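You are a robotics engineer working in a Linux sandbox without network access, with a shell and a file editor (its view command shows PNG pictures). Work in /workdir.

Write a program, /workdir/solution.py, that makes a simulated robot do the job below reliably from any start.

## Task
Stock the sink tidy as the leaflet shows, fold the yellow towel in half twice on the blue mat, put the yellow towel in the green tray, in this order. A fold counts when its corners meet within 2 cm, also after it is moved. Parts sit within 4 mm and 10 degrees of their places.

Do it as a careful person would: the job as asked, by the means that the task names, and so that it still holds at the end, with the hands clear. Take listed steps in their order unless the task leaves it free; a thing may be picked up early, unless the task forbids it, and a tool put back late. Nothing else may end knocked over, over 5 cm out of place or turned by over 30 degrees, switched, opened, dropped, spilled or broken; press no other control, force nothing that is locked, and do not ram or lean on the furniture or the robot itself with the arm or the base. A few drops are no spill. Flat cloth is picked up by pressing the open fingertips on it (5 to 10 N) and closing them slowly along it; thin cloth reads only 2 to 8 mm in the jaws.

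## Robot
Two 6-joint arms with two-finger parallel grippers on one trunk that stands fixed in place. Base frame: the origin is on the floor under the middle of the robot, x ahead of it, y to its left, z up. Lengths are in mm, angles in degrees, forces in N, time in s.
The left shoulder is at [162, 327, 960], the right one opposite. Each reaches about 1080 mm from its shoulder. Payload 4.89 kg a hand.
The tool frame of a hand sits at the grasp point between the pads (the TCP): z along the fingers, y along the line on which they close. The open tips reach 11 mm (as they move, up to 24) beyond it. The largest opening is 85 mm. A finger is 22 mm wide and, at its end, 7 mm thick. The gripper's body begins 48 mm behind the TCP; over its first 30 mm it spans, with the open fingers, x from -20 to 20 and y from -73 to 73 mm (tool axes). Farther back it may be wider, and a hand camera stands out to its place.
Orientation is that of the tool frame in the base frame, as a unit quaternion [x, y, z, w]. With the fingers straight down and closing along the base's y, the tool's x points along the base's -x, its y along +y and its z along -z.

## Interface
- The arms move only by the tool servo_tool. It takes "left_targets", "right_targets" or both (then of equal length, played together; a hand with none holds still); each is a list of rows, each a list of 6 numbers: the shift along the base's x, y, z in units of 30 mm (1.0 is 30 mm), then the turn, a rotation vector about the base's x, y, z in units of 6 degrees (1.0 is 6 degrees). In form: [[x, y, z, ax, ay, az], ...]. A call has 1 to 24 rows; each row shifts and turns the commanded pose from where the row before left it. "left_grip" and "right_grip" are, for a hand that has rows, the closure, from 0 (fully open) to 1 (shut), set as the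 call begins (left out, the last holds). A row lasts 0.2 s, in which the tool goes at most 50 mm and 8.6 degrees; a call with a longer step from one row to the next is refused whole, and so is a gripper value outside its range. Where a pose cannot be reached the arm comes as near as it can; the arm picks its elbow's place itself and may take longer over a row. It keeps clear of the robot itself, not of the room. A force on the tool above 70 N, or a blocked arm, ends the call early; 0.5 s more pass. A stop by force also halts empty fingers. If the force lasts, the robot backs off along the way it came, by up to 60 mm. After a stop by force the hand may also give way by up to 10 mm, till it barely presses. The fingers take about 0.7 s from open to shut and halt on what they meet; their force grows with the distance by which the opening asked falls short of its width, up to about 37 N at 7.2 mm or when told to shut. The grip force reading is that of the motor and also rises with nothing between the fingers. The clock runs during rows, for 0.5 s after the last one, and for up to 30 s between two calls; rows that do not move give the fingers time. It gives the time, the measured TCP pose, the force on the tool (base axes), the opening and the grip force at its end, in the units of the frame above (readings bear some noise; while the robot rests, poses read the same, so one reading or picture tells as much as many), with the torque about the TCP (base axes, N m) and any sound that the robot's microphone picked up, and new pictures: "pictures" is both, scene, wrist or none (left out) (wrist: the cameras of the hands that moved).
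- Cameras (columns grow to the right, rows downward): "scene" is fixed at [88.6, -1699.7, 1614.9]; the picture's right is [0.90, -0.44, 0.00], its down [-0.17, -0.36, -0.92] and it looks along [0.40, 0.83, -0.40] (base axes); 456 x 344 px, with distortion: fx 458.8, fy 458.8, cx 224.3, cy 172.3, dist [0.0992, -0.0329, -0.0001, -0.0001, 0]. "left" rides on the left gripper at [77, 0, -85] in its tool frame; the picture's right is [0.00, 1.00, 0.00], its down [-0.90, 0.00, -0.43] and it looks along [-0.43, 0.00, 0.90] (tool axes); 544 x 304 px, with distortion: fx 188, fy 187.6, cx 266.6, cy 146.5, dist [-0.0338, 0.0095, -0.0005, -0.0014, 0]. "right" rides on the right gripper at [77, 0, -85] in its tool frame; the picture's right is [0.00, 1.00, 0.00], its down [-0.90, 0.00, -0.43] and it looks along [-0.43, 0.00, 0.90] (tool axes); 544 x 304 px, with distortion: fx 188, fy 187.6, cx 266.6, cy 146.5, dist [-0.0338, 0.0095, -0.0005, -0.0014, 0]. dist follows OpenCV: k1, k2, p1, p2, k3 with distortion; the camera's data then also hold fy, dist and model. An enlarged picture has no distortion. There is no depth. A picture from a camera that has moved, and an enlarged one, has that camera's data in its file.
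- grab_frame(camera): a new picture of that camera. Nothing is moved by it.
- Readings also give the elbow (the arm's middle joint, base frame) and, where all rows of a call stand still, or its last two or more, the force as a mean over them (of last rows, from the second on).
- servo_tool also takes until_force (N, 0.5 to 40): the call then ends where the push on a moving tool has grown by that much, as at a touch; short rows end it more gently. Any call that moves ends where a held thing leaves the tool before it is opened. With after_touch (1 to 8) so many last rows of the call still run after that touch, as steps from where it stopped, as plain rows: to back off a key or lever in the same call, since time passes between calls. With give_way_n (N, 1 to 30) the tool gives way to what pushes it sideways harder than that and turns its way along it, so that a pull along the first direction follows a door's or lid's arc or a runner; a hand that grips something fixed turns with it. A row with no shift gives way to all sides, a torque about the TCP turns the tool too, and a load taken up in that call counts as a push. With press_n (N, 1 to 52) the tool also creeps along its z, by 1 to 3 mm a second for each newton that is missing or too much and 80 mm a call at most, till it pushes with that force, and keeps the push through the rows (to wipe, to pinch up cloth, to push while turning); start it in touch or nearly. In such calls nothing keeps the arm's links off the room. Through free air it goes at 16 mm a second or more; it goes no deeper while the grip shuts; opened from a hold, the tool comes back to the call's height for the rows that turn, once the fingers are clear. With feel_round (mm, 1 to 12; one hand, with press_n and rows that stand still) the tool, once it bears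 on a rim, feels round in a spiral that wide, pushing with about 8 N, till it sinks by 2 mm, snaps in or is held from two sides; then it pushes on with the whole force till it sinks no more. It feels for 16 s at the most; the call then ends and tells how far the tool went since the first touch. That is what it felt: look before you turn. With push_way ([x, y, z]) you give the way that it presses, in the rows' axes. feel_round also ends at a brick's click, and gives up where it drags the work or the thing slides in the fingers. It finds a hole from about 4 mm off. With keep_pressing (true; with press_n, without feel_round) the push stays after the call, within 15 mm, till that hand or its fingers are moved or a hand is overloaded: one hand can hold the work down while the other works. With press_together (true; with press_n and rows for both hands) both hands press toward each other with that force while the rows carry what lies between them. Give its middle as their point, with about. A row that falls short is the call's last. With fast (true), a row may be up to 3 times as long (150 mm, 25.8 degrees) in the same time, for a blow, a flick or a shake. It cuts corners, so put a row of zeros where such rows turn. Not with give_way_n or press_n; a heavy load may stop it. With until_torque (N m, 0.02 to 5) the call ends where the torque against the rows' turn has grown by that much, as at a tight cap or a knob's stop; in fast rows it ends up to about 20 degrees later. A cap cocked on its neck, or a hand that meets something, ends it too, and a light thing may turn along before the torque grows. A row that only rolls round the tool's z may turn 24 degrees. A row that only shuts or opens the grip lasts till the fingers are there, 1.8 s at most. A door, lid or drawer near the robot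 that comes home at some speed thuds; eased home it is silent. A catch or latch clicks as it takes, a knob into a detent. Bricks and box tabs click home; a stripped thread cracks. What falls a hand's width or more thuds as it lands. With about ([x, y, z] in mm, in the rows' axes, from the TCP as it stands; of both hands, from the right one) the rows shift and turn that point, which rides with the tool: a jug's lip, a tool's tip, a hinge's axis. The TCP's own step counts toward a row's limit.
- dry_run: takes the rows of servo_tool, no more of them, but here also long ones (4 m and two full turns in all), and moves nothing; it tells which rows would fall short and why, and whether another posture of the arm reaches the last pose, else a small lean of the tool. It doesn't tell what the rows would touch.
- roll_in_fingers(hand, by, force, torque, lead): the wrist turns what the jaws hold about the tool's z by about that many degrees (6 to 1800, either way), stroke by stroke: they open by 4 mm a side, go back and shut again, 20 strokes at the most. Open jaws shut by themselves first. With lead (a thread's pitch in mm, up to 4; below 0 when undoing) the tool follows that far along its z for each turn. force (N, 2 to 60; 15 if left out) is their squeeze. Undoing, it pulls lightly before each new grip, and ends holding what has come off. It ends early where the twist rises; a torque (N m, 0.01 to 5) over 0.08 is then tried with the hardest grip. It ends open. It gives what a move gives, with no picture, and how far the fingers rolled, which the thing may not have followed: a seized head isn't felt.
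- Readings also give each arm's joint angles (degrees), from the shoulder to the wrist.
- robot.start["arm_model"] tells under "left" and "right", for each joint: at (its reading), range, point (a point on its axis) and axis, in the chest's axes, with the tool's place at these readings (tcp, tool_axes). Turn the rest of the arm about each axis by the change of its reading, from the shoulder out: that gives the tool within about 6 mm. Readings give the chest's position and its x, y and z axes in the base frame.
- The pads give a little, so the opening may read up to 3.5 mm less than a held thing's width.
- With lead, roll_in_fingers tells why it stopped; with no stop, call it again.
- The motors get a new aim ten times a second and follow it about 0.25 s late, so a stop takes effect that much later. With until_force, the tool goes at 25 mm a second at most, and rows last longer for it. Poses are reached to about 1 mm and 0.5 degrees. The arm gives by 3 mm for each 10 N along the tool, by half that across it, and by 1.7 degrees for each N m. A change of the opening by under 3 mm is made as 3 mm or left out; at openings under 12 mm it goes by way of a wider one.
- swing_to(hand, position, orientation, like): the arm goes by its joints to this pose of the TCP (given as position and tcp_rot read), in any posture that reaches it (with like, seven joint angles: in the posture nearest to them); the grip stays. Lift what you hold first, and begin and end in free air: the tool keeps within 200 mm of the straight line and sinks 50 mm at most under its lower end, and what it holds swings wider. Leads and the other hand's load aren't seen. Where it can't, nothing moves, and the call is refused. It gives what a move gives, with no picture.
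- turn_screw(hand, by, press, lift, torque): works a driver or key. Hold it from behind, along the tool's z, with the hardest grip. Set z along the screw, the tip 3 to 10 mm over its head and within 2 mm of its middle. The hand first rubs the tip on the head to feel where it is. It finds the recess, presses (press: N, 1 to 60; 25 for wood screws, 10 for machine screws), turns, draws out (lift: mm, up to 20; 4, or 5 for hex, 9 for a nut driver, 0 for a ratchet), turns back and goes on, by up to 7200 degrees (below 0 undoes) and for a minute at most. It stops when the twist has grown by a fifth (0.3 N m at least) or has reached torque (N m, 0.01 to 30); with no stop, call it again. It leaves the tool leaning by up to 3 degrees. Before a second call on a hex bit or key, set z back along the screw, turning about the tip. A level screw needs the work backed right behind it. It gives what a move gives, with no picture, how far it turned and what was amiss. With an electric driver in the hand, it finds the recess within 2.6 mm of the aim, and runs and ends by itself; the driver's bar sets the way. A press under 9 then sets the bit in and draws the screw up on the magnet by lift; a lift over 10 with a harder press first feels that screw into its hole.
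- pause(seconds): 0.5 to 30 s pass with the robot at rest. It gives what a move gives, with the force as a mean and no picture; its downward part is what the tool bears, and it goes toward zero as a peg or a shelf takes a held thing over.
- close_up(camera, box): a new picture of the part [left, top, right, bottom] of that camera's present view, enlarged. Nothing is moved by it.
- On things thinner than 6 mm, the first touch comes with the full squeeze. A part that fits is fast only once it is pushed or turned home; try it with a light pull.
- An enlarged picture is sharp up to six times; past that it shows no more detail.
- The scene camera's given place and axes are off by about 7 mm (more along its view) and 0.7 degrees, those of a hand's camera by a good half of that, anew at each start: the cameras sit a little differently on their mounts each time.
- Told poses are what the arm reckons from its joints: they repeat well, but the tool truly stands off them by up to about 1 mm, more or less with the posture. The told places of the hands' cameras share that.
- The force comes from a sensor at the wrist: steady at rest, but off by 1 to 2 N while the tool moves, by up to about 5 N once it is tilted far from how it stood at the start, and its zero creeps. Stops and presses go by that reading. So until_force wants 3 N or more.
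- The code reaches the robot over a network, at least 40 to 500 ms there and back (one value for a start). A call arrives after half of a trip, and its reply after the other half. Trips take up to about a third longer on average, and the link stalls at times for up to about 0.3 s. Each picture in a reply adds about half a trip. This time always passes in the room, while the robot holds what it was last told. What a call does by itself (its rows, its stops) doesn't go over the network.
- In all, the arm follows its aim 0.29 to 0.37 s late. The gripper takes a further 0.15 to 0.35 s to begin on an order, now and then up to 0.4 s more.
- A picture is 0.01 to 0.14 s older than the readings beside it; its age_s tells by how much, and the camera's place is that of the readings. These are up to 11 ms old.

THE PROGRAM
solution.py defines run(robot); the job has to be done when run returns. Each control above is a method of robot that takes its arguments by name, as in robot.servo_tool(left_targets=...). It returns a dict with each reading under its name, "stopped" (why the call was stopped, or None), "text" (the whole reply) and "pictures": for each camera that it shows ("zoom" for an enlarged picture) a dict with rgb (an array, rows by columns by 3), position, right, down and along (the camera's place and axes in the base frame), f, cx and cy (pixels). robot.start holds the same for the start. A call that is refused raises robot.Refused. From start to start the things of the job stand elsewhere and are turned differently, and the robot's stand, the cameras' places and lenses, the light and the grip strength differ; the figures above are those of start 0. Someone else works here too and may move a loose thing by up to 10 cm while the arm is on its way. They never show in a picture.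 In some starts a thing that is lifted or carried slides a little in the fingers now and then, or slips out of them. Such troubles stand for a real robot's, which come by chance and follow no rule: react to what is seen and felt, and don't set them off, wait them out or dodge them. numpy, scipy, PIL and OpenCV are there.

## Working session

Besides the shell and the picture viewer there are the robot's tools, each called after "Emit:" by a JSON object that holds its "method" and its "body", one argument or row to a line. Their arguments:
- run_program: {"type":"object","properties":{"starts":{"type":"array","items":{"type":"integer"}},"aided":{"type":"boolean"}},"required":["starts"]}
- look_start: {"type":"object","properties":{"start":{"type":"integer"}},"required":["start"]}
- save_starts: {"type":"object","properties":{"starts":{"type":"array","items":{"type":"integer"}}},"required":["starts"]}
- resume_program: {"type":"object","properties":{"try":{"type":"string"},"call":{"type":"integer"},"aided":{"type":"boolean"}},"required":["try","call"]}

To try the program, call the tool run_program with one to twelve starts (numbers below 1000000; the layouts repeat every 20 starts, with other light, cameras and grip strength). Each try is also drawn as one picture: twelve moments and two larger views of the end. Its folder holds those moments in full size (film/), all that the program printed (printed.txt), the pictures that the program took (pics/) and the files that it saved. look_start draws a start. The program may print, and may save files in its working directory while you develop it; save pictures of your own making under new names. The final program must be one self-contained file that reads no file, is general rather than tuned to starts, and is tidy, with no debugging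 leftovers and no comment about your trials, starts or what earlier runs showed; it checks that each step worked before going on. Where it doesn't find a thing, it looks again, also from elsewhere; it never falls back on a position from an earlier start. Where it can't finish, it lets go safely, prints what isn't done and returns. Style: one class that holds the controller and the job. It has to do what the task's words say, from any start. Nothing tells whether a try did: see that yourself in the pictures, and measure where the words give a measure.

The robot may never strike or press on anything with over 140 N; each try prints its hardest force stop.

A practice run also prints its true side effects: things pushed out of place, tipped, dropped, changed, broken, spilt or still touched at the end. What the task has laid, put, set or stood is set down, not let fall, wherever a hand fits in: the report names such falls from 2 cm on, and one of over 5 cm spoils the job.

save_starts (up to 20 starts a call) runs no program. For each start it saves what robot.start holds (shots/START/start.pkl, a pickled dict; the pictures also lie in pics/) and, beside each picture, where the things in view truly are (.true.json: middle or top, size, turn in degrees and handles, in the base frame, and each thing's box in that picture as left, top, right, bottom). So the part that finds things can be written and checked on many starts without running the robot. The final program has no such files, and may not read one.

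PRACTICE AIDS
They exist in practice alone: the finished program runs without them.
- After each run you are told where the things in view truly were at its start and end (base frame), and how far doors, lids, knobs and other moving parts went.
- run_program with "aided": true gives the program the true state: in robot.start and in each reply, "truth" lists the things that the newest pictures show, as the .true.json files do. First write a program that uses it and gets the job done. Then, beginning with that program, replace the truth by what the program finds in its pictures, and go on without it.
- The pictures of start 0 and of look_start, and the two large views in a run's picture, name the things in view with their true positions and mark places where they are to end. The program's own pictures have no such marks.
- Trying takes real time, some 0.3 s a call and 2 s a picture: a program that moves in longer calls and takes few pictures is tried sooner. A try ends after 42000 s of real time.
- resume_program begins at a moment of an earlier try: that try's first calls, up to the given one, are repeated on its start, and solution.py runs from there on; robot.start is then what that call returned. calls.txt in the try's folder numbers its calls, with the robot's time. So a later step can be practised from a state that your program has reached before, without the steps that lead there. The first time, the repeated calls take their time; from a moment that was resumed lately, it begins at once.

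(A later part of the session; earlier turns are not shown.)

```bash
cd /workdir && sed -n 245,425p src/cloth.py
```

```text
    def azimuth(self, hand, point):
        """The yaw at which the wrist is in the middle of its range."""
        return self.bearing(point[:2] - [60, 420 * SIDE[hand]]) + 8 * SIDE[hand]

    def corner_grip(self, hand, corner, final):
        """The grip on a flat corner after which the edge in the jaws' line points to the mat's front once the
        hand's yaw is `final`."""
        second, arm = (corner[2] + corner[3]) / 2 + 45, corner[:2] - [60, 420 * SIDE[hand]]
        skew = np.clip(self.near_turn(self.bearing(arm) + 90 - second, 0, 180), -15, 15) * np.clip(np.linalg.norm(arm) / 50 - 18, 0, 1)
        inward = self.heading(second + skew)
        yaw = self.near_turn(final + second + skew - self.bearing(-self.back), self.azimuth(hand, corner))
        return {hand: (corner[:2] + (12 + skew / 3) * self.heading(corner[2]) - (4 + abs(skew) / 5) * inward, inward, yaw)}

    def take_first(self, hand, corner, final, also={}):
        """Pinches a flat corner of the lying towel."""
        def grip(corner):
            return self.corner_grip(hand, corner, final)

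        def best(middle, half, picture):
            return next((place for score, place in self.find_corners(picture, middle, half)
                         if score > 0.7 and abs(grip(place)[hand][2] - self.azimuth(hand, place)) < 170), None)

        for _ in range(5):
            self.hover(grip(corner), (1, 38))
            seen = best(corner[:2], 70, self.look_down(hand, corner[:2], 75))
            if seen is None:
                self.follow([{hand: (self.where(hand) + [0, 0, 130, 0, 0, 0], None)}], rest=1)
                corner = best(corner[:2], 190, self.look_down(hand, corner[:2], 190))
                if corner is None:
                    break
            elif self.pinch(grip(seen), (1, 38)):
                return
            else:
                self.let_go([hand], 36)
        raise Trouble("no corner of the towel could be taken")

    def straddle(self, hand, tip, other):
        """Sets the open jaws round a narrow tip of the towel, leaning clear of the other hand's pose. Returns the
        yaw that turns the tip's root towards the other hand in the hang, or None."""
        yaw = self.near_turn(tip[1], self.azimuth(hand, tip[0]), 180)
        self.travel(hand, self.options(hand, self.pose(tip[0], TABLE + 80, yaw))[0][0], 38)
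        tip = self.find_tip(hand, tip[0], -self.heading(tip[1]), 30, 30)
        if tip is None:
            return None
        yaw, way = self.near_turn(tip[1], yaw, 180), self.heading(tip[1])
        pitches = np.arange(-40, 41, 4.0)
        point = tip[0] + 8 * way
        poses = np.array([self.pose(point, TABLE + 1.5 + 11 * abs(np.sin(np.radians(pitch))), yaw, pitch * way) for pitch in pitches])
        apart = self.apart(*((poses, other[None]) if hand == "left" else (other[None], poses)), 38)
        goal = poses[np.argmin(np.abs(pitches) + 4 * np.maximum(0, [[22], [10], [10]] - np.array([apart, *self.room(hand, poses, 38)])).sum(0))]
        self.must(self.move({hand: [goal + [0, 0, 60, 0, 0, 0]]}, gap=38))
        self.must(self.move({hand: [goal + [0, 0, 15, 0, 0, 0], goal]}, step=16))
        return yaw + self.near_turn(self.bearing(self.back) - tip[1], 0) - 45

    def stretch(self, hand, shift):
        """Parts the hands till the edge between them is taut. Returns how far apart they are."""
        self.move({hand: [self.where(hand) + [*shift, 0, 0, 0, 0]]}, step=4.4, until_force=3.5)
        return np.linalg.norm((self.where("left") - self.where("right"))[:2]) * self.holds(HANDS)

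    def lay(self, ends, way, length):
        """Lays down cloth that hangs so far from the hands: they move along `way` to their poses `ends`, so that it
        trails flat behind them."""
        start = -length - 16
        self.glide(ends, way, [(start, length + 45)], step=30, rest=1)
        self.glide(ends, way, [(start, length + 25), (start + 3, length + 8), (start + 0.2 * length, 0.93 * length + 2),
                               (start + 0.62 * length, 0.58 * length + 3), (-11, 26), (0, 12)], step=12 + length / 14)

    def lay_forward(self, poses, sag={}):
        """Lowers the hanging towel from these poses and trails it towards the robot, so that its other end lies
        flat. Piles up the rest. Some hands may sag."""
        sagging = {hand: q - [0, 0, sag.get(hand, 0), 0, 0, 0] for hand, q in poses.items()}
        depth = self.depth(sum(poses.values()) / 2)
        self.glide(sagging, -self.back, [(0, 417)], step=30, rest=1)
        self.glide(sagging, -self.back, [(0, 397), (3, 380), (79, 348), (245, 240)], step=30)
        self.glide(poses, -self.back, [(depth - 55, 150), (depth - 72, 24)], step=36)
        self.let_go(HANDS, way=-self.back)

    def spread_out(self):
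        """Hangs the towel from two corners and lays it down towards the robot."""
        far = "left" if self.back[1] > 0.5 else "right"
        near = OTHER[far]
        final = self.near_turn(self.bearing(self.aside), 85 - 20 * SIDE[far], 180)
        middle, sag = self.spot(200), 45
        self.find_brink(near)
        self.look_over(near, middle, 300)
        corners = self.find_corners(self.look_down(near, middle, 280), middle, 290)
        if not corners:
            raise Trouble("no corner of the towel was seen")
        best = corners[0][1]
        tips = [tip for tip in self.tips_of(self.find_outlines(near, middle, 280, True)[0], 30)
                if np.linalg.norm(tip[0] - best[:2]) > 100 and tip[2] > 40 and self.distance(np.r_[tip[0], 0]) > 40]
        other = self.options(far, self.pose(best, TABLE, self.corner_grip(far, best, final)[far][2]))[0][0]
        second = self.straddle(near, tips[0], other) if tips else None
        if second is None:
            raise Trouble("no second tip")
        self.take_first(far, best, final)
        self.jaws([near], 0)

        def abreast(depth, span, height):
            return {far: self.over(depth, -span / 2, height, final), near: self.over(depth, span / 2, height, second)}

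        lifted = {hand: self.where(hand) + [0, 0, 70, 0, 0, 0] for hand in HANDS}
        turning = {hand: (q + abreast(220, 210, 270)[hand][0]) / 2 for hand, q in lifted.items()}
        apart = turning[far][:2] - turning[near][:2]
        for hand, sign in ((far, 1), (near, -1)):
            turning[hand][:2] += sign * (200 * self.unit(apart) - apart) / 2
        self.follow([*({hand: (q, None) for hand, q in poses.items()} for poses in (lifted, turning)), abreast(220, 210, 270),
                     abreast(DEPTH, 225, 420)], step=36, rest=1)
        span = self.stretch(near, 78 * self.aside)
        if not 246 < span < 300:
            raise Trouble("not the short edge")
        self.lay_forward({hand: q for hand, (q, _) in abreast(DEPTH, np.sqrt((span - 6) ** 2 - sag ** 2), 0).items()}, {near: sag})

    @staticmethod
    def square_corner(rim, way, side):
        """Where those edges of an outline meet that face `way` and `side`, and how far it strays from a square
        corner there."""
        if not len(rim):
            return np.zeros(2), np.inf
        axes = np.array([way, side])
        rim = rim @ axes.T
        tip = rim[np.argmax(rim.sum(1))]
        runs = [rim[(np.abs(tip[1 - k] - rim[:, 1 - k] - 33) < 19) & (rim[:, k] > tip[k] - 28), k] for k in (0, 1)]
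        if min(map(len, runs)) < 12:
            return np.linalg.solve(axes, tip), np.inf
        corner = np.array([np.median(run) for run in runs])
        return np.linalg.solve(axes, corner), max(np.linalg.norm(corner - tip), *(np.ptp(np.percentile(run, [10, 90])) for run in runs))

    def find_end(self, hand, near, way, side, reach):
        """The towel's corner within reach of a spot, as square_corner gives it, or None."""
        corner, flaw = self.square_corner(self.find_outlines(hand, near, reach + 60)[0], way, side)
        return (corner, flaw) if flaw < np.inf and np.linalg.norm(corner - near) < reach + 5 else None

    def sight_ends(self, ends, way, reach=40):
        """Has each hand's camera find its end {hand: point} of an edge that faces `way`, as find_end does."""
        middle, _, out = self.facing(ends, way)
        return {hand: self.find_end(hand, point, out, self.unit(point - middle), reach) for hand, point in ends.items()}

    def facing(self, ends, way):
        """The middle of an edge, its length, and the way that it faces."""
        across = self.left_of(self.unit(ends["left"] - ends["right"]))
        return sum(ends.values()) / 2, np.linalg.norm(ends["left"] - ends["right"]), across * np.sign(across @ way)

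    def find_quad(self, hand, middle, slant=0.0):
        """Sights the lying towel from above. Returns its outline, its corners, keyed by (1 for the back or -1,
        1 for the left or -1), and their flaws."""
        self.look_over(hand, middle, 260)
        rim = self.find_outlines(hand, middle, 240)[0]
        if len(rim) < 200:
            raise Trouble("the towel is not where it was")
        back = self.heading(self.near_turn(cv2.minAreaRect(rim.astype(np.float32))[2], self.bearing(self.back) + slant, 90))
        seen = {(i, j): self.square_corner(rim, i * back, j * self.left_of(back)) for i in (1, -1) for j in (1, -1)}
        return rim, *({key: corner[k] for key, corner in seen.items()} for k in (0, 1))

    def by_hand(self, left, right):
        """The ends of an edge, the left one first, given to the hands."""
        return dict(zip(HANDS, (left, right) if self.aside @ [-1, 1] > 0 else (right, left)))

    def edge(self, depth, slant=0.0):
        """The ends of a short edge across the lane."""
        half = WIDTH / 2 * self.heading(self.bearing(self.aside) + slant)
        return self.by_hand(self.spot(depth) + half, self.spot(depth) - half)

    def take_edge(self, ends, way, width=0):
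        """Pinches the towel's edge that faces `way` near its ends. Returns a function that gives the hands' poses on
        the mat at another, opposite edge, so wide, and the way that this one faces."""
        def grips(yaws):
            middle, _, out = self.facing(ends, way)
            return {hand: (point + 5 * out + 18 * self.unit(middle - point), -out,
                           self.near_turn(self.bearing(out) + 90, yaws[hand], 180)) for hand, point in ends.items()}

        def place(target):
            goal, _, faces = self.facing(target, -out)
            turn = self.near_turn(self.bearing(-faces) - self.bearing(out), 0)
            sides = {hand: (q[:2] - middle) @ self.left_of(out) for hand, q in now.items()}
            return {hand: self.pose(goal + self.left_of(-faces) * (sides[hand] + np.sign(sides[hand]) * slack / 2), TABLE, q[3] + turn,
                                    self.heading(q[3] + turn) * (q[4:] @ self.heading(q[3]))) for hand, q in now.items()}, faces

        for _ in range(3):
            yaws = self.hover(grips(dict.fromkeys(HANDS, 0)), HEM, flip=True)
```

```bash
cd /workdir && cat src/job.py && cat dev6.py && cat dev7.py; rm -rf tmp/idx
```

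```text
from tidy import *
from cloth import *


class Job:
    """Stocks the sink tidy, folds the towel twice and lays it into the green tray."""

    def __init__(self, robot):
        self.robot, self.state = robot, dict(robot.start)
        self.mounts = {hand: (np.zeros(4), -1) for hand in HANDS}
        self.gains, self.blocks, self.parts, self.homes = {}, {}, {}, {}
        self.origin = self.back = self.aside = self.lane = self.tidy = None

    def give_up(self):
        """Sets down whatever the hands hold, and takes them clear."""
        hands = [hand for hand in HANDS if self.holds([hand]) and self.state[hand + "_grasp_force"] > 3]
        if hands:
            self.move({hand: [np.r_[self.where(hand)[:2], TABLE + 25, self.where(hand)[3:]]] for hand in hands}, step=12, until_force=6)
            self.let_go(hands, min(85, max(self.state[hand + "_finger_gap"] for hand in hands) + 25))
        for hand in HANDS:
            self.park(hand)

    def work(self):
        steps = [("finding the things", self.survey), ("stocking the sink tidy", self.stock_tidy),
                 ("folding the towel", self.fold_towel), ("putting the towel into the green tray", self.put_in_tray)]
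        try:
            while steps:
                steps[0][1]()
                del steps[0]
        except (Trouble, self.robot.Refused) as trouble:
            print(f"Not done: {', '.join(name for name, _ in steps)} ({trouble}).")
        try:
            self.give_up()
        except (Trouble, self.robot.Refused) as trouble:
            print(f"The hands could not be taken clear ({trouble}).")
"""cloth logging harness: uses truth only for printing"""
from dev5 import *
from cloth import *
from devlib import index
class CLog(Log):
    C=None
    def wf(s,p):
        p=np.atleast_2d(p); d=p[:,:2]-s.spot(0); return np.c_[d@s.back,d@s.aside,p[:,2:3]-741]
    def corners(s):
        t=[t for t in s.truth or [] if t['name']=='yellow towel']
        if t: s.C=np.array(t[0]['own_corners']); s.op=t[0]['lies_open']; return s.C
    def peek(s,tag,p=None,half=230):
        if p is None: im=s.robot.grab_frame(camera='scene')['pictures']['scene']
        else:
            S=s.robot.start['pictures'].get('scene') or s.robot.grab_frame(camera='scene')['pictures']['scene']; u=s.project(S,np.array(p,float)); r=half*S['f']/np.linalg.norm(np.array(p)-S['position'])
            b=np.clip([u[0]-r,u[1]-r,u[0]+r,u[1]+r],0,[455,343,455,343]); im=s.robot.close_up(camera='scene',box=[int(x) for x in b])['pictures']['zoom']
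        s.k+=1; cv2.imwrite(f'{s.k:03d}_{tag}.png',im['rgb'][:,:,::-1]); c=s.corners()
        if c is not None: s.say('PEEK',tag,I(s.wf(c)),s.op)
        return c
    def intool(s,h,c):
        q=s.where(h); return I(s.rotation(q).inv().apply(c-q[:3]))
    def find_corners(s,p,m,half):
        r=super().find_corners(p,m,half); c=s.corners(); o=[]
        for sc,pl in r[:3]:
            if c is None: o.append((round(float(sc),2),)); continue
            d=np.linalg.norm(c[:,:2]-pl[:2],axis=1); i=d.argmin(); o.append((round(float(sc),2),f'c{i}',round(d[i]),int(c[i,2]-741),I(pl[2:]-s.bearing(s.back))))
        s.say('CORN',sys._getframe(1).f_code.co_name,o,'c2',c is not None and I(s.wf(c[2])[0])); return r
    def servo(s,**o):
        r=super().servo(**o)
        if 'press_n' in o:
            L=sys._getframe(2).f_locals
            s.say('   press',r['t'],[R1([s.where(h)[2]-TABLE,s.where(h)[4:]@L['grips'][h][1],r[h+'_finger_gap'],r[h+'_ft_force'][2],L['imbalance'](h)]) for h in L['grips']] if 'imbalance' in L else '')
        return r
    def pinch(s,grips,stages):
        r=super().pinch(grips,stages); s.say('PINCH',stages,{h[0]:(I(s.wf(s.where(h))[0]),I(s.where(h)[3:]),s.state[h+'_finger_gap']) for h in grips},'t',s.state['t'],'call',s.calls); return r
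    def held(s,c,hands): return [(h[0],int(i),s.intool(h,c[i])) for h in hands for i in range(4) if np.linalg.norm(c[i]-s.where(h)[:3])<45]
    def glide(s,poses,way,path,**k):
        super().glide(poses,way,path,**k); who=sys._getframe(1).f_code.co_name
        if who=='lay_forward' and path==[(0,417)] or who=='lay':
            c=s.peek(who+('_hang' if path[-1][1]>100 else '_down'),[*s.spot(50),780] if len(poses)>1 else s.where(next(iter(poses)))[:3]-[0,0,60],300 if len(poses)>1 else 200); s.say('HELD',c is not None and s.held(c,poses),'t',s.state['t'],'call',s.calls)
    def find_end(s,hand,near,way,side,reach):
        r=super().find_end(hand,near,way,side,reach); c=s.corners(); f=sys._getframe(1)
        while f.f_code.co_name in('sight_ends','<dictcomp>'): f=f.f_back
        p=near if r is None else r[0]
        s.say('END',f.f_code.co_name,hand[0],r is not None and (I(s.wf(p)[0]),round(r[1])),c is not None and [(i,I(s.wf(c[i])[0]-[*s.wf(p)[0],0])) for i in range(4) if np.linalg.norm(c[i,:2]-p)<60 and c[i,2]<775]); return r

    def find_tip(s,hand,near,way,reach=40,chord=22):
        r=super().find_tip(hand,near,way,reach,chord); c=s.corners(); who=sys._getframe(1).f_code.co_name; who=sys._getframe(2).f_code.co_name if who=='sight_ends' else who
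        p=near if r is None else r[0]
        s.say('TIP',who,hand[0],r is not None and (I(s.wf(p)[0]),round(s.near_turn(r[1]-s.bearing(s.back),0)),round(r[2])),c is not None and [(i,I(s.wf(c[i])[0]-[*s.wf(p)[0],0])) for i in range(4) if np.linalg.norm(c[i,:2]-p)<60 and c[i,2]<785]); return r

    def stretch(s,hand,shift):
        f0=[s.state[h+'_ft_force'] for h in HANDS]; r=super().stretch(hand,shift); f1=[s.state[h+'_ft_force'] for h in HANDS]; c=s.peek('taut',(s.where('left')+s.where('right'))[:3]/2-[0,0,190])
        s.say('TAUT',round(r),R1((np.array(f1)-f0)[:,:2]@s.unit(shift)),c is not None and [(int(i),s.intool(h,c[i])) for h in HANDS for i in [np.linalg.norm(c-s.where(h)[:3],axis=1).argmin()]]); return r

    def find_outlines(s,hand,middle,reach,whole=False):
        o=super().find_outlines(hand,middle,reach,whole); c=s.corners(); who=sys._getframe(1).f_code.co_name
        if c is not None and who not in('find_tip','find_end','sight_tail','<listcomp>'):
            D=lambda i,j: round(np.linalg.norm(c[i]-c[j]))
            s.say('SHEET',who,I(s.wf(c)),s.op,'d12,d03',D(1,2),D(0,3),'spread',max(D(i,j) for i in range(4) for j in range(4)),'t',s.state['t'],'call',s.calls)
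        return o
    def lies_at(s,hand,spot):
        r=super().lies_at(hand,spot); c=s.corners(); s.say('LIES',r,{h[0]:s.state[h+'_finger_gap'] for h in HANDS},c is not None and I(s.wf(c)),'t',s.state['t'],'call',s.calls); return r
    def find_tray(s,hand):
        b=s.blocks['green tray']; super().find_tray(hand); a=s.blocks['green tray']; t=s.T.get('linen tray')
        s.say('TRAY',[(I(x[0]-t['top'][:2]),round((x[1]-t['yaw'])%180-90,1),I(x[2])) for x in (b,a)] if t else (b,a))
    def shot(s,tag,h):
        rot,tcp=s.tool(h); z=Sight.look(s,h,rot.apply([(55,80,60),(55,-80,60),(-10,70,-15),(-10,-70,-15)])+tcp)
        s.k+=1; cv2.imwrite(f'{s.k:03d}_{tag}.png',z['rgb'][::-1,::-1,::-1]); c=s.corners()
        s.say('SHOT',tag,c is not None and I(s.wf(c)),c is not None and s.held(c,[h]),s.state[h+'_finger_gap'],I(s.wf(s.where(h))[0]),'t',s.state['t'],'call',s.calls)
    def scoop(s,hand,*a):
        try: return super().scoop(hand,*a)
        finally: s.shot('scoop',hand)
    def find_brink(s,p):
        o=s.spot(0); super().find_brink(p); s.say('BRINK',R1(o),R1(s.spot(0)),round(s.bearing(s.back),1),round(float(s.ct),2))
    def find_quad(s,*a):
        r=super().find_quad(*a); s.say('QUAD',sys._getframe(1).f_code.co_name,[I([*s.wf(p)[0],min(r[2][k],99)]) for k,p in r[1].items()]); return r
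    def find_lane(s,*c):
        super().find_lane(*c); s.say('LANE',I(s.spot(140)))
    def sight_tail(s,tail,way):
        r=super().sight_tail(tail,way); c=s.corners()
        s.say('TAIL',{h[0]:I(s.wf(p)[0]) for h,p in r[0].items()},round(min(r[1],99),1),'ahead',[round((r[0][h]-tail[h])@way) for h in HANDS],c is not None and I(s.wf(c[:2]))); return r
"""helpers for resumed cloth experiments"""
from dev6 import *
import glob,re,ast
class Res(CLog):
    def restore(s,robot,run,k=-1):
        s.setup(robot); D=pickle.load(open(sorted(glob.glob(f'/workdir/runs/{run}/[0-9]*.pkl'))[k],'rb')); vars(s).update(D['me'])
        for h,m in re.findall(r'mount (\w+) (\[.*?\])',open(f'/workdir/runs/{run}/log.txt').read()): s.mounts[h]=(np.array(ast.literal_eval(m)),0.5)
        if not hasattr(s,'lane'): s.lane=(np.array(ast.literal_eval(re.findall(r'LANE (.*)',open(f'/workdir/runs/{run}/log.txt').read())[0]))-s.origin)@s.aside
        s.wait(0.5); s.robot.start=dict(s.state,pictures={h:robot.grab_frame(camera=h)['pictures'][h] for h in HANDS})
    def zoom(s,tag,p,half=120,cam='scene'):
        if cam=='scene':
            if not hasattr(s,'scene'): s.scene=s.robot.grab_frame(camera='scene')['pictures']['scene']
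            u=s.project(s.scene,np.array(p,float)); r=half*s.scene['f']/np.linalg.norm(np.array(p)-s.scene['position'])
            z=s.robot.close_up(camera='scene',box=[int(u[0]-r),int(u[1]-r*.75),int(u[0]+r),int(u[1]+r*.75)])['pictures']['zoom']
        else: z=Sight.look(s,cam,s.ring(p[2],half)+[*p[:2],0])
        s.k+=1; cv2.imwrite(f'{s.k:03d}_{tag}.png',z['rgb'][:,:,::-1]); c=s.corners()
        if c is not None: s.say('ZOOM',tag,I(s.wf(c)),s.op,'t',s.state['t'],'call',s.calls); print(tag,I(s.wf(c)),s.state['t'],s.calls)
        return c
    def wait(s,t): s.state.update(s.robot.pause(seconds=t))
```

Emit:
{"method": "run_program", "body": {
  "starts": [340,341,343,345,346,347,350,351,353,354,355,358],
  "aided": true
}}

```text
start 340: the program ran to its end; ended at 379 s after 182 calls; force stops 0; side effects: none; picture: runs/064_start340/film.png
truly, at the start (base frame, mm): white sink tidy middle [868.0, 110.0, 762.0], turned -85.0 degrees; small dish soap bottle middle [986.0, 213.0, 808.0], turned -85.0 degrees; wooden palm brush middle [908.0, 206.0, 775.0], turned 95.0 degrees; black sink stopper middle [835.0, 200.0, 760.0], turned 95.0 degrees; blue scouring block middle [773.0, 194.0, 765.0], turned -85.0 degrees; pink soap bar middle [718.0, 189.0, 764.0], turned -85.0 degrees; yellow towel middle [837.0, -178.0, 760.0], its own corners [[784.0, -105.0, 743.0], [948.0, -95.0, 742.0], [913.0, -183.0, 767.0], [741.0, -262.0, 741.0]], 25% lying open; linen tray top [834.0, -457.0, 744.0], turned -68.0 degrees; small brown tray middle [862.0, 160.0, 746.0], turned -85.0 degrees
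truly, at the end (base frame, mm): white sink tidy middle [868.0, 110.0, 762.0], turned -85.0 degrees; small dish soap bottle middle [977.0, 120.0, 815.0], turned -85.0 degrees; wooden palm brush middle [913.0, 113.0, 782.0], turned 96.0 degrees; black sink stopper middle [856.0, 110.0, 767.0], turned 95.0 degrees; blue scouring block middle [804.0, 105.0, 772.0], turned -85.0 degrees; pink soap bar middle [752.0, 100.0, 771.0], turned -85.0 degrees; yellow towel middle [703.0, -222.0, 745.0], its own corners [[631.0, -305.0, 760.0], [615.0, -303.0, 741.0], [610.0, -299.0, 743.0], [641.0, -316.0, 755.0]], 27% lying open; blue mat top [860.0, -165.0, 740.0], turned -90.0 degrees; linen tray top [834.0, -457.0, 744.0], turned -68.0 degrees; green tray middle [834.0, -457.0, 754.0], turned -68.0 degrees; pizza box leaflet middle [1219.0, -370.0, 873.0], turned -90.0 degrees; steel spring middle [685.0, -745.0, 748.0], turned 90.0 degrees
the soap is no longer where it was
FAIL FileNotFoundError(2, 'No such file or directory')

start 341: the program ran to its end; ended at 315 s after 170 calls; force stops 0; side effects: none; picture: runs/064_start341/film.png
truly, at the start (base frame, mm): white sink tidy middle [856.0, 110.0, 762.0], turned -91.0 degrees; small dish soap bottle middle [984.0, 200.0, 808.0], turned -91.0 degrees; wooden palm brush middle [906.0, 201.0, 775.0], turned 89.0 degrees; black sink stopper middle [832.0, 202.0, 760.0], turned 89.0 degrees; blue scouring block middle [770.0, 204.0, 765.0], turned -91.0 degrees; pink soap bar middle [715.0, 205.0, 764.0], turned -91.0 degrees; yellow towel middle [837.0, -177.0, 760.0], its own corners [[784.0, -105.0, 743.0], [948.0, -94.0, 742.0], [913.0, -183.0, 767.0], [742.0, -261.0, 741.0]], 25%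 lying open; linen tray top [806.0, -458.0, 744.0], turned -75.0 degrees; green tray middle [806.0, -458.0, 754.0], turned -75.0 degrees; small brown tray middle [856.0, 160.0, 746.0], turned -91.0 degrees
truly, at the end (base frame, mm): white sink tidy middle [856.0, 110.0, 762.0], turned -91.0 degrees; small dish soap bottle middle [964.0, 107.0, 815.0], turned -91.0 degrees; wooden palm brush middle [903.0, 109.0, 782.0], turned 88.0 degrees; black sink stopper middle [844.0, 110.0, 767.0], turned 89.0 degrees; blue scouring block middle [792.0, 111.0, 772.0], turned -91.0 degrees; pink soap bar middle [740.0, 112.0, 771.0], turned -91.0 degrees; yellow towel middle [710.0, -219.0, 745.0], its own corners [[628.0, -310.0, 750.0], [620.0, -299.0, 741.0], [627.0, -305.0, 743.0], [637.0, -311.0, 750.0]], 27% lying open; blue mat top [860.0, -165.0, 740.0], turned -90.0 degrees; linen tray top [806.0, -458.0, 744.0], turned -75.0 degrees; green tray middle [806.0, -458.0, 754.0], turned -75.0 degrees; pizza box leaflet middle [1219.0, -370.0, 873.0], turned -90.0 degrees
truly, parts that move: brown pizza box lid flap turns from 90 (shut) to 0 (open) degrees: 0 at the start, 0 to 0 on the way, 0 at the end; brown pizza box left lid wing turns from 90 (shut) to 0 (open) degrees: 0 at the start, 0 to 0 on the way, 0 at the end; brown pizza box lid turns from 90 (shut) to 0 (open) degrees: 0 at the start, 0 to 0 on the way, 0 at the end; brown pizza box right lid wing turns from 90 (shut) to 0 (open) degrees: 0 at the start, 0 to 0 on the way, 0 at the end
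FAIL FileNotFoundError(2, 'No such file or directory')

start 343: the program ran to its end; ended at 571 s after 292 calls; force stops 0; side effects: none; picture: runs/064_start343/film.png
truly, at the start (base frame, mm): white sink tidy middle [442.0, -69.0, 762.0], turned 0.0 degrees; small dish soap bottle middle [350.0, 58.0, 808.0], turned 0.0 degrees; wooden palm brush middle [350.0, -20.0, 775.0], turned 180.0 degrees; black sink stopper middle [350.0, -94.0, 760.0], turned 180.0 degrees; blue scouring block middle [350.0, -156.0, 765.0], turned 0.0 degrees; pink soap bar middle [350.0, -211.0, 764.0], turned 0.0 degrees; yellow towel middle [728.0, -13.0, 760.0], its own corners [[655.0, -66.0, 743.0], [645.0, 98.0, 742.0], [733.0, 63.0, 767.0], [812.0, -109.0, 741.0]], 25% lying open; blue mat top [715.0, 10.0, 740.0], turned 0.0 degrees; linen tray top [1021.0, 18.0, 744.0], turned 26.0 degrees; sink tidy leaflet middle [452.0, 335.0, 873.0], turned 8.0 degrees; small brown tray middle [392.0, -70.0, 746.0], turned 0.0 degrees
truly, at the end (base frame, mm): white sink tidy middle [442.0, -68.0, 762.0], turned 0.0 degrees; small dish soap bottle middle [440.0, 42.0, 815.0], turned -1.0 degrees; wooden palm brush middle [443.0, -21.0, 782.0], turned -180.0 degrees; black sink stopper middle [441.0, -80.0, 767.0], turned -180.0 degrees; blue scouring block middle [441.0, -133.0, 772.0], turned 0.0 degrees; pink soap bar middle [443.0, -184.0, 771.0], turned 1.0 degrees; yellow towel middle [777.0, -141.0, 744.0], its own corners [[866.0, -214.0, 752.0], [864.0, -221.0, 741.0], [868.0, -222.0, 743.0], [868.0, -215.0, 751.0]], 26% lying open; blue mat top [715.0, 10.0, 740.0], turned 0.0 degrees; linen tray top [1021.0, 18.0, 744.0], turned 26.0 degrees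; green tray middle [1021.0, 18.0, 754.0], turned 26.0 degrees; pizza box leaflet middle [920.0, 368.0, 873.0], turned 0.0 degrees
the brush does not go into its socket
the soap does not go into its socket
FAIL FileNotFoundError(2, 'No such file or directory')

start 345: the program ran to its end; ended at 304 s after 167 calls; force stops 0; side effects: none; picture: runs/064_start345/film.png
truly, at the start (base frame, mm): white sink tidy middle [838.0, 19.0, 762.0], turned -87.0 degrees; small dish soap bottle middle [960.0, 118.0, 808.0], turned -87.0 degrees; wooden palm brush middle [882.0, 114.0, 775.0], turned 93.0 degrees; black sink stopper middle [809.0, 110.0, 760.0], turned 93.0 degrees; blue scouring block middle [747.0, 107.0, 765.0], turned -87.0 degrees; pink soap bar middle [692.0, 104.0, 764.0], turned -87.0 degrees; yellow towel middle [837.0, -278.0, 760.0], its own corners [[784.0, -205.0, 743.0], [948.0, -195.0, 742.0], [913.0, -283.0, 767.0], [741.0, -362.0, 741.0]], 25% lying open; linen tray top [819.0, -537.0, 744.0], turned -114.0 degrees; green tray middle [819.0, -537.0, 754.0], turned -114.0 degrees
truly, at the end (base frame, mm): white sink tidy middle [839.0, 19.0, 762.0], turned -87.0 degrees; small dish soap bottle middle [948.0, 25.0, 815.0], turned -87.0 degrees; wooden palm brush middle [885.0, 21.0, 782.0], turned 93.0 degrees; black sink stopper middle [827.0, 19.0, 767.0], turned 93.0 degrees; blue scouring block middle [774.0, 16.0, 772.0], turned -87.0 degrees; pink soap bar middle [724.0, 13.0, 771.0], turned -87.0 degrees; yellow towel middle [699.0, -307.0, 745.0], its own corners [[617.0, -393.0, 750.0], [606.0, -383.0, 741.0], [605.0, -387.0, 742.0], [621.0, -393.0, 749.0]], 26% lying open; blue mat top [860.0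, -265.0, 740.0], turned -90.0 degrees; linen tray top [819.0, -537.0, 744.0], turned -114.0 degrees; green tray middle [819.0, -537.0, 754.0], turned -114.0 degrees; brown pizza box left side middle [949.0, -252.0, 471.0], turned to 0.0 degrees (shut 90.0, open 0.0); pizza box leaflet middle [1219.0, -470.0, 873.0], turned -90.0 degrees
truly, parts that move: brown pizza box left side turns from 90 (shut) to 0 (open) degrees: 0 at the start, 0 to 0 on the way, 0 at the end; brown pizza box left front ear turns from 90 (shut) to 0 (open) degrees: 0 at the start, 0 to 0 on the way, 0 at the end; brown pizza box left back ear turns from 90 (shut) to 0 (open) degrees: 0 at the start, 0 to 0 on the way, 0 at the end
FAIL FileNotFoundError(2, 'No such file or directory')

start 346: the program ran to its end; ended at 311 s after 164 calls; force stops 0; side effects: none; picture: runs/064_start346/film.png
truly, at the start (base frame, mm): white sink tidy middle [424.0, 12.0, 762.0], turned 9.0 degrees; small dish soap bottle middle [313.0, 123.0, 808.0], turned 9.0 degrees; wooden palm brush middle [325.0, 46.0, 775.0], turned -171.0 degrees; black sink stopper middle [337.0, -27.0, 760.0], turned -171.0 degrees; blue scouring block middle [347.0, -88.0, 765.0], turned 9.0 degrees; pink soap bar middle [355.0, -142.0, 764.0], turned 9.0 degrees; yellow towel middle [728.0, -13.0, 760.0], its own corners [[655.0, -66.0, 743.0], [645.0, 98.0, 742.0], [733.0, 63.0, 767.0], [812.0, -109.0, 741.0]], 25% lying open; blue mat top [715.0, 10.0, 740.0], turned 0.0 degrees; linen tray top [966.0, -46.0, 744.0], turned -3.0 degrees; pizza box leaflet middle [920.0, 368.0, 873.0], turned 0.0 degrees; sink tidy leaflet middle [457.0, 329.0, 873.0], turned -5.0 degrees
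truly, at the end (base frame, mm): white sink tidy middle [424.0, 12.0, 762.0], turned 9.0 degrees; small dish soap bottle middle [406.0, 119.0, 815.0], turned 10.0 degrees; wooden palm brush middle [415.0, 58.0, 782.0], turned -172.0 degrees; black sink stopper middle [425.0, 1.0, 767.0], turned -170.0 degrees; blue scouring block middle [433.0, -51.0, 772.0], turned 9.0 degrees; pink soap bar middle [441.0, -101.0, 771.0], turned 9.0 degrees; yellow towel middle [767.0, -143.0, 745.0], its own corners [[855.0, -223.0, 752.0], [848.0, -230.0, 741.0], [850.0, -231.0, 743.0], [854.0, -221.0, 750.0]], 27% lying open; blue mat top [715.0, 10.0, 740.0], turned 0.0 degrees; linen tray top [966.0, -46.0, 744.0], turned -3.0 degrees; green tray middle [966.0, -46.0, 754.0], turned -3.0 degrees; pizza box leaflet middle [920.0, 368.0, 873.0], turned 0.0 degrees; steel spring middle [1295.0, -166.0, 748.0], turned 180.0 degrees
FAIL FileNotFoundError(2, 'No such file or directory')

start 347: the program ran to its end; ended at 434 s after 274 calls; force stops 0; side effects: none; picture: runs/064_start347/film.png
truly, at the start (base frame, mm): white sink tidy middle [795.0, 109.0, 762.0], turned -93.0 degrees; small dish soap bottle middle [927.0, 195.0, 808.0], turned -93.0 degrees; wooden palm brush middle [849.0, 199.0, 775.0], turned 87.0 degrees; black sink stopper middle [775.0, 203.0, 760.0], turned 87.0 degrees; blue scouring block middle [713.0, 206.0, 765.0], turned -93.0 degrees; pink soap bar middle [658.0, 209.0, 764.0], turned -93.0 degrees; yellow towel middle [837.0, -177.0, 760.0], its own corners [[784.0, -105.0, 743.0], [948.0, -94.0, 742.0], [913.0, -183.0, 767.0], [742.0, -261.0, 741.0]], 25% lying open; linen tray top [922.0, -434.0, 744.0],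 turned -69.0 degrees; small brown tray middle [797.0, 159.0, 746.0], turned -93.0 degrees; green tray middle [922.0, -434.0, 754.0], turned -69.0 degrees
truly, at the end (base frame, mm): white sink tidy middle [796.0, 109.0, 762.0], turned -93.0 degrees; small dish soap bottle middle [905.0, 103.0, 815.0], turned -93.0 degrees; wooden palm brush middle [842.0, 107.0, 782.0], turned 92.0 degrees; black sink stopper middle [783.0, 109.0, 767.0], turned 86.0 degrees; blue scouring block middle [731.0, 112.0, 772.0], turned -94.0 degrees; pink soap bar middle [681.0, 115.0, 771.0], turned -93.0 degrees; yellow towel middle [725.0, -256.0, 745.0], its own corners [[661.0, -358.0, 753.0], [663.0, -351.0, 741.0], [661.0, -353.0, 742.0], [671.0, -358.0, 758.0]], 27% lying open; blue mat top [860.0, -165.0, 740.0], turned -90.0 degrees; linen tray top [922.0, -434.0, 744.0], turned -69.0 degrees; green tray middle [922.0, -434.0, 754.0], turned -69.0 degrees; pizza box leaflet middle [1219.0, -370.0, 873.0], turned -90.0 degrees; steel spring middle [685.0, -745.0, 748.0], turned 90.0 degrees; brown pizza box left side middle [949.0, -151.0, 471.0], turned to 0.0 degrees (shut 90.0, open 0.0)
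truly, parts that move: brown pizza box left lid wing turns from 90 (shut) to 0 (open) degrees: 0 at the start, 0 to 0 on the way, 0 at the end; brown pizza box lid flap turns from 90 (shut) to 0 (open) degrees: 0 at the start, 0 to 0 on the way, 0 at the end; brown pizza box lid turns from 90 (shut) to 0 (open) degrees: 0 at the start, 0 to 0 on the way, 0 at the end; brown pizza box left side turns from 90 (shut) to 0 (open) degrees: 0 at the start, 0 to 0 on the way, 0 at the end
the brush does not go into its socket
the brush sat askew
FAIL FileNotFoundError(2, 'No such file or directory')

start 350: the program ran to its end; ended at 290 s after 181 calls; force stops 0; side effects: none; picture: runs/064_start350/film.png
truly, at the start (base frame, mm): white sink tidy middle [835.0, 69.0, 762.0], turned -86.0 degrees; small dish soap bottle middle [956.0, 169.0, 808.0], turned -86.0 degrees; wooden palm brush middle [878.0, 164.0, 775.0], turned 94.0 degrees; black sink stopper middle [804.0, 159.0, 760.0], turned 94.0 degrees; blue scouring block middle [742.0, 155.0, 765.0], turned -86.0 degrees; pink soap bar middle [687.0, 152.0, 764.0], turned -86.0 degrees; yellow towel middle [837.0, -228.0, 760.0], its own corners [[784.0, -155.0, 743.0], [948.0, -145.0, 742.0], [913.0, -233.0, 767.0], [741.0, -312.0, 741.0]], 25% lying open; linen tray top [768.0, -581.0, 744.0], turned -95.0 degrees; green tray middle [768.0, -581.0, 754.0], turned -95.0 degrees; small brown tray middle [831.0, 119.0, 746.0], turned -86.0 degrees
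truly, at the end (base frame, mm): white sink tidy middle [835.0, 69.0, 762.0], turned -86.0 degrees; small dish soap bottle middle [944.0, 76.0, 815.0], turned -86.0 degrees; wooden palm brush middle [881.0, 71.0, 782.0], turned 95.0 degrees; black sink stopper middle [823.0, 68.0, 767.0], turned 94.0 degrees; blue scouring block middle [770.0, 65.0, 772.0], turned -86.0 degrees; pink soap bar middle [719.0, 61.0, 771.0], turned -86.0 degrees; yellow towel middle [708.0, -265.0, 745.0], its own corners [[631.0, -354.0, 753.0], [621.0, -347.0, 741.0], [620.0, -349.0, 743.0], [635.0, -356.0, 753.0]], 27% lying open; blue mat top [860.0, -215.0, 740.0], turned -90.0 degrees; linen tray top [768.0, -581.0, 744.0], turned -95.0 degrees; green tray middle [768.0, -581.0, 754.0], turned -95.0 degrees; pizza box leaflet middle [1219.0, -420.0, 873.0], turned -90.0 degrees; steel spring middle [685.0, -795.0, 748.0], turned 90.0 degrees
FAIL FileNotFoundError(2, 'No such file or directory')

start 351: the program ran to its end; ended at 360 s after 201 calls; force stops 1, the hardest at 70 N; side effects: kit sponge is still touched; kit towel is still touched; picture: runs/064_start351/film.png
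truly, at the start (base frame, mm): white sink tidy middle [829.0, 105.0, 762.0], turned -84.0 degrees; small dish soap bottle middle [946.0, 209.0, 808.0], turned -84.0 degrees; wooden palm brush middle [869.0, 201.0, 775.0], turned 96.0 degrees; black sink stopper middle [795.0, 194.0, 760.0], turned 96.0 degrees; blue scouring block middle [733.0, 188.0, 765.0], turned -84.0 degrees; pink soap bar middle [678.0, 182.0, 764.0], turned -84.0 degrees; yellow towel middle [837.0, -178.0, 760.0], its own corners [[784.0, -105.0, 743.0], [948.0, -95.0, 742.0], [913.0, -183.0, 767.0], [741.0, -262.0, 741.0]], 25% lying open; linen tray top [792.0, -416.0, 744.0], turned -105.0 degrees; green tray middle [792.0, -416.0, 754.0], turned -105.0 degrees
truly, at the end (base frame, mm): white sink tidy middle [876.0, 72.0, 762.0], turned -76.0 degrees; small dish soap bottle middle [983.0, 98.0, 815.0], turned -72.0 degrees; wooden palm brush middle [922.0, 83.0, 782.0], turned 97.0 degrees; black sink stopper middle [862.0, 68.0, 767.0], turned 104.0 degrees; blue scouring block middle [814.0, 56.0, 778.0], turned -76.0 degrees; pink soap bar middle [763.0, 43.0, 771.0], turned -78.0 degrees; yellow towel middle [709.0, 56.0, 769.0], its own corners [[629.0, 23.0, 813.0], [634.0, -53.0, 751.0], [652.0, -55.0, 746.0], [646.0, 25.0, 803.0]], 24% lying open; blue mat top [860.0, -165.0, 740.0], turned -90.0 degrees; linen tray top [792.0, -416.0, 744.0], turned -105.0 degrees; small brown tray middle [845.0, 119.0, 746.0], turned -78.0 degrees; sink tidy leaflet middle [1156.0, 101.0, 873.0], turned -90.0 degrees; brown pizza box left lid wing middle [958.0, 98.0, 471.0], turned to 0.0 degrees (shut 90.0, open 0.0); brown pizza box lid middle [1070.0, 96.0, 471.0], turned to 0.0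 degrees (shut 90.0, open 0.0)
truly, parts that move: brown pizza box left lid wing turns from 90 (shut) to 0 (open) degrees: 0 at the start, 0 to 0 on the way, 0 at the end; brown pizza box lid flap turns from 90 (shut) to 0 (open) degrees: 0 at the start, 0 to 0 on the way, 0 at the end; brown pizza box lid turns from 90 (shut) to 0 (open) degrees: 0 at the start, 0 to 0 on the way, 0 at the end; brown pizza box right lid wing turns from 90 (shut) to 0 (open) degrees: 0 at the start, 0 to 0 on the way, 0 at the end
the brush slipped out of the fingers
FAIL Trouble('a move ended early: stopped in row 4 (right hand): the force on the tool passed i

start 353: the program ran to its end; ended at 287 s after 167 calls; force stops 0; side effects: none; picture: runs/064_start353/film.png
truly, at the start (base frame, mm): white sink tidy middle [800.0, 115.0, 762.0], turned -92.0 degrees; small dish soap bottle middle [931.0, 202.0, 808.0], turned -92.0 degrees; wooden palm brush middle [853.0, 205.0, 775.0], turned 88.0 degrees; black sink stopper middle [779.0, 208.0, 760.0], turned 88.0 degrees; blue scouring block middle [717.0, 210.0, 765.0], turned -92.0 degrees; pink soap bar middle [662.0, 213.0, 764.0], turned -92.0 degrees; yellow towel middle [837.0, -177.0, 760.0], its own corners [[784.0, -105.0, 743.0], [948.0, -94.0, 742.0], [913.0, -183.0, 767.0], [742.0, -261.0, 741.0]], 25% lying open; linen tray top [802.0, -421.0, 744.0], turned -111.0 degrees; small brown tray middle [801.0, 165.0, 746.0], turned -92.0 degrees; green tray middle [802.0, -421.0, 754.0], turned -111.0 degrees
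truly, at the end (base frame, mm): white sink tidy middle [800.0, 115.0, 762.0], turned -92.0 degrees; small dish soap bottle middle [910.0, 111.0, 815.0], turned -92.0 degrees; wooden palm brush middle [847.0, 114.0, 782.0], turned 88.0 degrees; black sink stopper middle [788.0, 116.0, 767.0], turned 88.0 degrees; blue scouring block middle [736.0, 117.0, 772.0], turned -92.0 degrees; pink soap bar middle [685.0, 120.0, 771.0], turned -92.0 degrees; yellow towel middle [702.0, -194.0, 745.0], its own corners [[621.0, -278.0, 755.0], [621.0, -277.0, 741.0], [617.0, -279.0, 743.0], [622.0, -279.0, 754.0]], 26% lying open; blue mat top [860.0, -165.0, 740.0], turned -90.0 degrees; linen tray top [802.0, -421.0, 744.0], turned -111.0 degrees; green tray middle [802.0, -421.0, 754.0], turned -111.0 degrees; pizza box leaflet middle [1219.0, -370.0, 873.0], turned -90.0 degrees; small brown tray middle [801.0, 165.0, 746.0], turned -92.0 degrees
FAIL FileNotFoundError(2, 'No such file or directory')

start 354: the program ran to its end; ended at 276 s after 158 calls; force stops 1, the hardest at 85 N; side effects: none; picture: runs/064_start354/film.png
truly, at the start (base frame, mm): white sink tidy middle [871.0, 230.0, 762.0], turned -77.0 degrees; small dish soap bottle middle [974.0, 349.0, 808.0], turned -77.0 degrees; wooden palm brush middle [898.0, 331.0, 775.0], turned 103.0 degrees; black sink stopper middle [826.0, 314.0, 760.0], turned 103.0 degrees; blue scouring block middle [765.0, 299.0, 765.0], turned -77.0 degrees; pink soap bar middle [712.0, 287.0, 764.0], turned -77.0 degrees; yellow towel middle [837.0, -78.0, 760.0], its own corners [[784.0, -5.0, 743.0], [948.0, 5.0, 742.0], [913.0, -83.0, 767.0], [741.0, -162.0, 741.0]], 25% lying open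; linen tray top [859.0, -405.0, 744.0], turned -85.0 degrees; small brown tray middle [859.0, 278.0, 746.0], turned -77.0 degrees; green tray middle [859.0, -405.0, 754.0], turned -85.0 degrees
truly, at the end (base frame, mm): white sink tidy middle [871.0, 230.0, 762.0], turned -77.0 degrees; small dish soap bottle middle [978.0, 255.0, 815.0], turned -78.0 degrees; wooden palm brush middle [917.0, 240.0, 782.0], turned 104.0 degrees; black sink stopper middle [858.0, 226.0, 767.0], turned 103.0 degrees; blue scouring block middle [809.0, 215.0, 772.0], turned -77.0 degrees; pink soap bar middle [759.0, 203.0, 771.0], turned -76.0 degrees; yellow towel middle [693.0, -99.0, 742.0], its own corners [[572.0, 29.0, 730.0], [621.0, -260.0, 746.0], [620.0, -261.0, 748.0], [576.0, 16.0, 735.0]], 51% lying open; blue mat top [860.0, -65.0, 740.0], turned -90.0 degrees; linen tray top [859.0, -405.0, 744.0], turned -85.0 degrees; small brown tray middle [859.0, 278.0, 746.0], turned -77.0 degrees
truly, parts that move: brown pizza box lid flap turns from 90 (shut) to 0 (open) degrees: 0 at the start, 0 to 0 on the way, 0 at the end; brown pizza box left lid wing turns from 90 (shut) to 0 (open) degrees: 0 at the start, 0 to 0 on the way, 0 at the end; brown pizza box lid turns from 90 (shut) to 0 (open) degrees: 0 at the start, 0 to 0 on the way, 0 at the end; brown pizza box right lid wing turns from 90 (shut) to 0 (open) degrees: 0 at the start, 0 to 0 on the way, 0 at the end
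FAIL Trouble('a move ended early: stopped in row 8 (left hand): the force on the tool passed it

start 355: the program ran to its end; ended at 324 s after 184 calls; force stops 0; side effects: none; picture: runs/064_start355/film.png
truly, at the start (base frame, mm): white sink tidy middle [804.0, 208.0, 762.0], turned -97.0 degrees; small dish soap bottle middle [941.0, 284.0, 808.0], turned -97.0 degrees; wooden palm brush middle [864.0, 294.0, 775.0], turned 83.0 degrees; black sink stopper middle [790.0, 303.0, 760.0], turned 83.0 degrees; blue scouring block middle [729.0, 310.0, 765.0], turned -97.0 degrees; pink soap bar middle [674.0, 317.0, 764.0], turned -97.0 degrees; yellow towel middle [837.0, -77.0, 760.0], its own corners [[784.0, -5.0, 743.0], [948.0, 5.0, 742.0], [917.0, -87.0, 762.0], [742.0, -161.0, 741.0]], 25% lying open; linen tray top [882.0, -304.0, 744.0], turned -114.0 degrees; small brown tray middle [809.0, 258.0, 746.0], turned -97.0 degrees
truly, at the end (base frame, mm): white sink tidy middle [804.0, 208.0, 762.0], turned -97.0 degrees; small dish soap bottle middle [913.0, 194.0, 815.0], turned -97.0 degrees; wooden palm brush middle [850.0, 203.0, 782.0], turned 92.0 degrees; black sink stopper middle [793.0, 209.0, 767.0], turned 83.0 degrees; blue scouring block middle [740.0, 215.0, 772.0], turned -97.0 degrees; pink soap bar middle [690.0, 222.0, 771.0], turned -97.0 degrees; yellow towel middle [716.0, -96.0, 746.0], its own corners [[633.0, -188.0, 756.0], [631.0, -181.0, 741.0], [696.0, -169.0, 746.0], [699.0, -170.0, 743.0]], 26% lying open; blue mat top [860.0, -65.0, 740.0], turned -90.0 degrees; linen tray top [881.0, -309.0, 744.0], turned -112.0 degrees; green tray middle [881.0, -309.0, 754.0], turned -112.0 degrees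; pizza box leaflet middle [1219.0, -270.0, 873.0], turned -90.0 degrees; small brown tray middle [809.0, 258.0, 746.0], turned -97.0 degrees
the brush is no longer where it was
FAIL FileNotFoundError(2, 'No such file or directory')

start 358: the program ran to its end; ended at 500 s after 282 calls; force stops 0; side effects: none; picture: runs/064_start358/film.png
truly, at the start (base frame, mm): white sink tidy middle [431.0, -6.0, 762.0], turned 3.0 degrees; small dish soap bottle middle [332.0, 116.0, 808.0], turned 3.0 degrees; wooden palm brush middle [336.0, 38.0, 775.0], turned -177.0 degrees; black sink stopper middle [340.0, -36.0, 760.0], turned -177.0 degrees; blue scouring block middle [343.0, -97.0, 765.0], turned 3.0 degrees; pink soap bar middle [346.0, -152.0, 764.0], turned 3.0 degrees; yellow towel middle [728.0, -13.0, 760.0], its own corners [[655.0, -66.0, 743.0], [645.0, 98.0, 742.0], [733.0, 63.0, 767.0], [812.0, -109.0, 741.0]], 25% lying open; blue mat top [715.0, 10.0, 740.0], turned 0.0 degrees; linen tray top [1025.0, 1.0, 744.0], turned -13.0 degrees; sink tidy leaflet middle [453.0, 357.0, 873.0], turned -3.0 degrees; pizza box leaflet middle [920.0, 368.0, 873.0], turned 0.0 degrees
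truly, at the end (base frame, mm): white sink tidy middle [430.0, -5.0, 762.0], turned 3.0 degrees; small dish soap bottle middle [423.0, 103.0, 815.0], turned 3.0 degrees; wooden palm brush middle [426.0, 40.0, 782.0], turned -177.0 degrees; black sink stopper middle [430.0, -17.0, 767.0], turned -177.0 degrees; blue scouring block middle [433.0, -69.0, 772.0], turned 3.0 degrees; pink soap bar middle [436.0, -122.0, 771.0], turned 4.0 degrees; yellow towel middle [772.0, -142.0, 745.0], its own corners [[860.0, -222.0, 751.0], [852.0, -231.0, 741.0], [858.0, -229.0, 742.0], [859.0, -216.0, 749.0]], 26% lying open; blue mat top [715.0, 10.0, 740.0], turned 0.0 degrees; linen tray top [1025.0, 1.0, 744.0], turned -13.0 degrees; green tray middle [1025.0, 1.0, 754.0], turned -13.0 degrees; pizza box leaflet middle [920.0, 368.0, 873.0], turned 0.0 degrees
the brush slipped out of the fingers
a move ended early: stopped in row 10 (right hand): the force on the tool changed by as much as was asked; the commanded pose now lies on the row's line, as far along as the tool got
the brush sat askew
the brush is no longer where it was
the soap does not go into its socket
FAIL FileNotFoundError(2, 'No such file or directory')
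```

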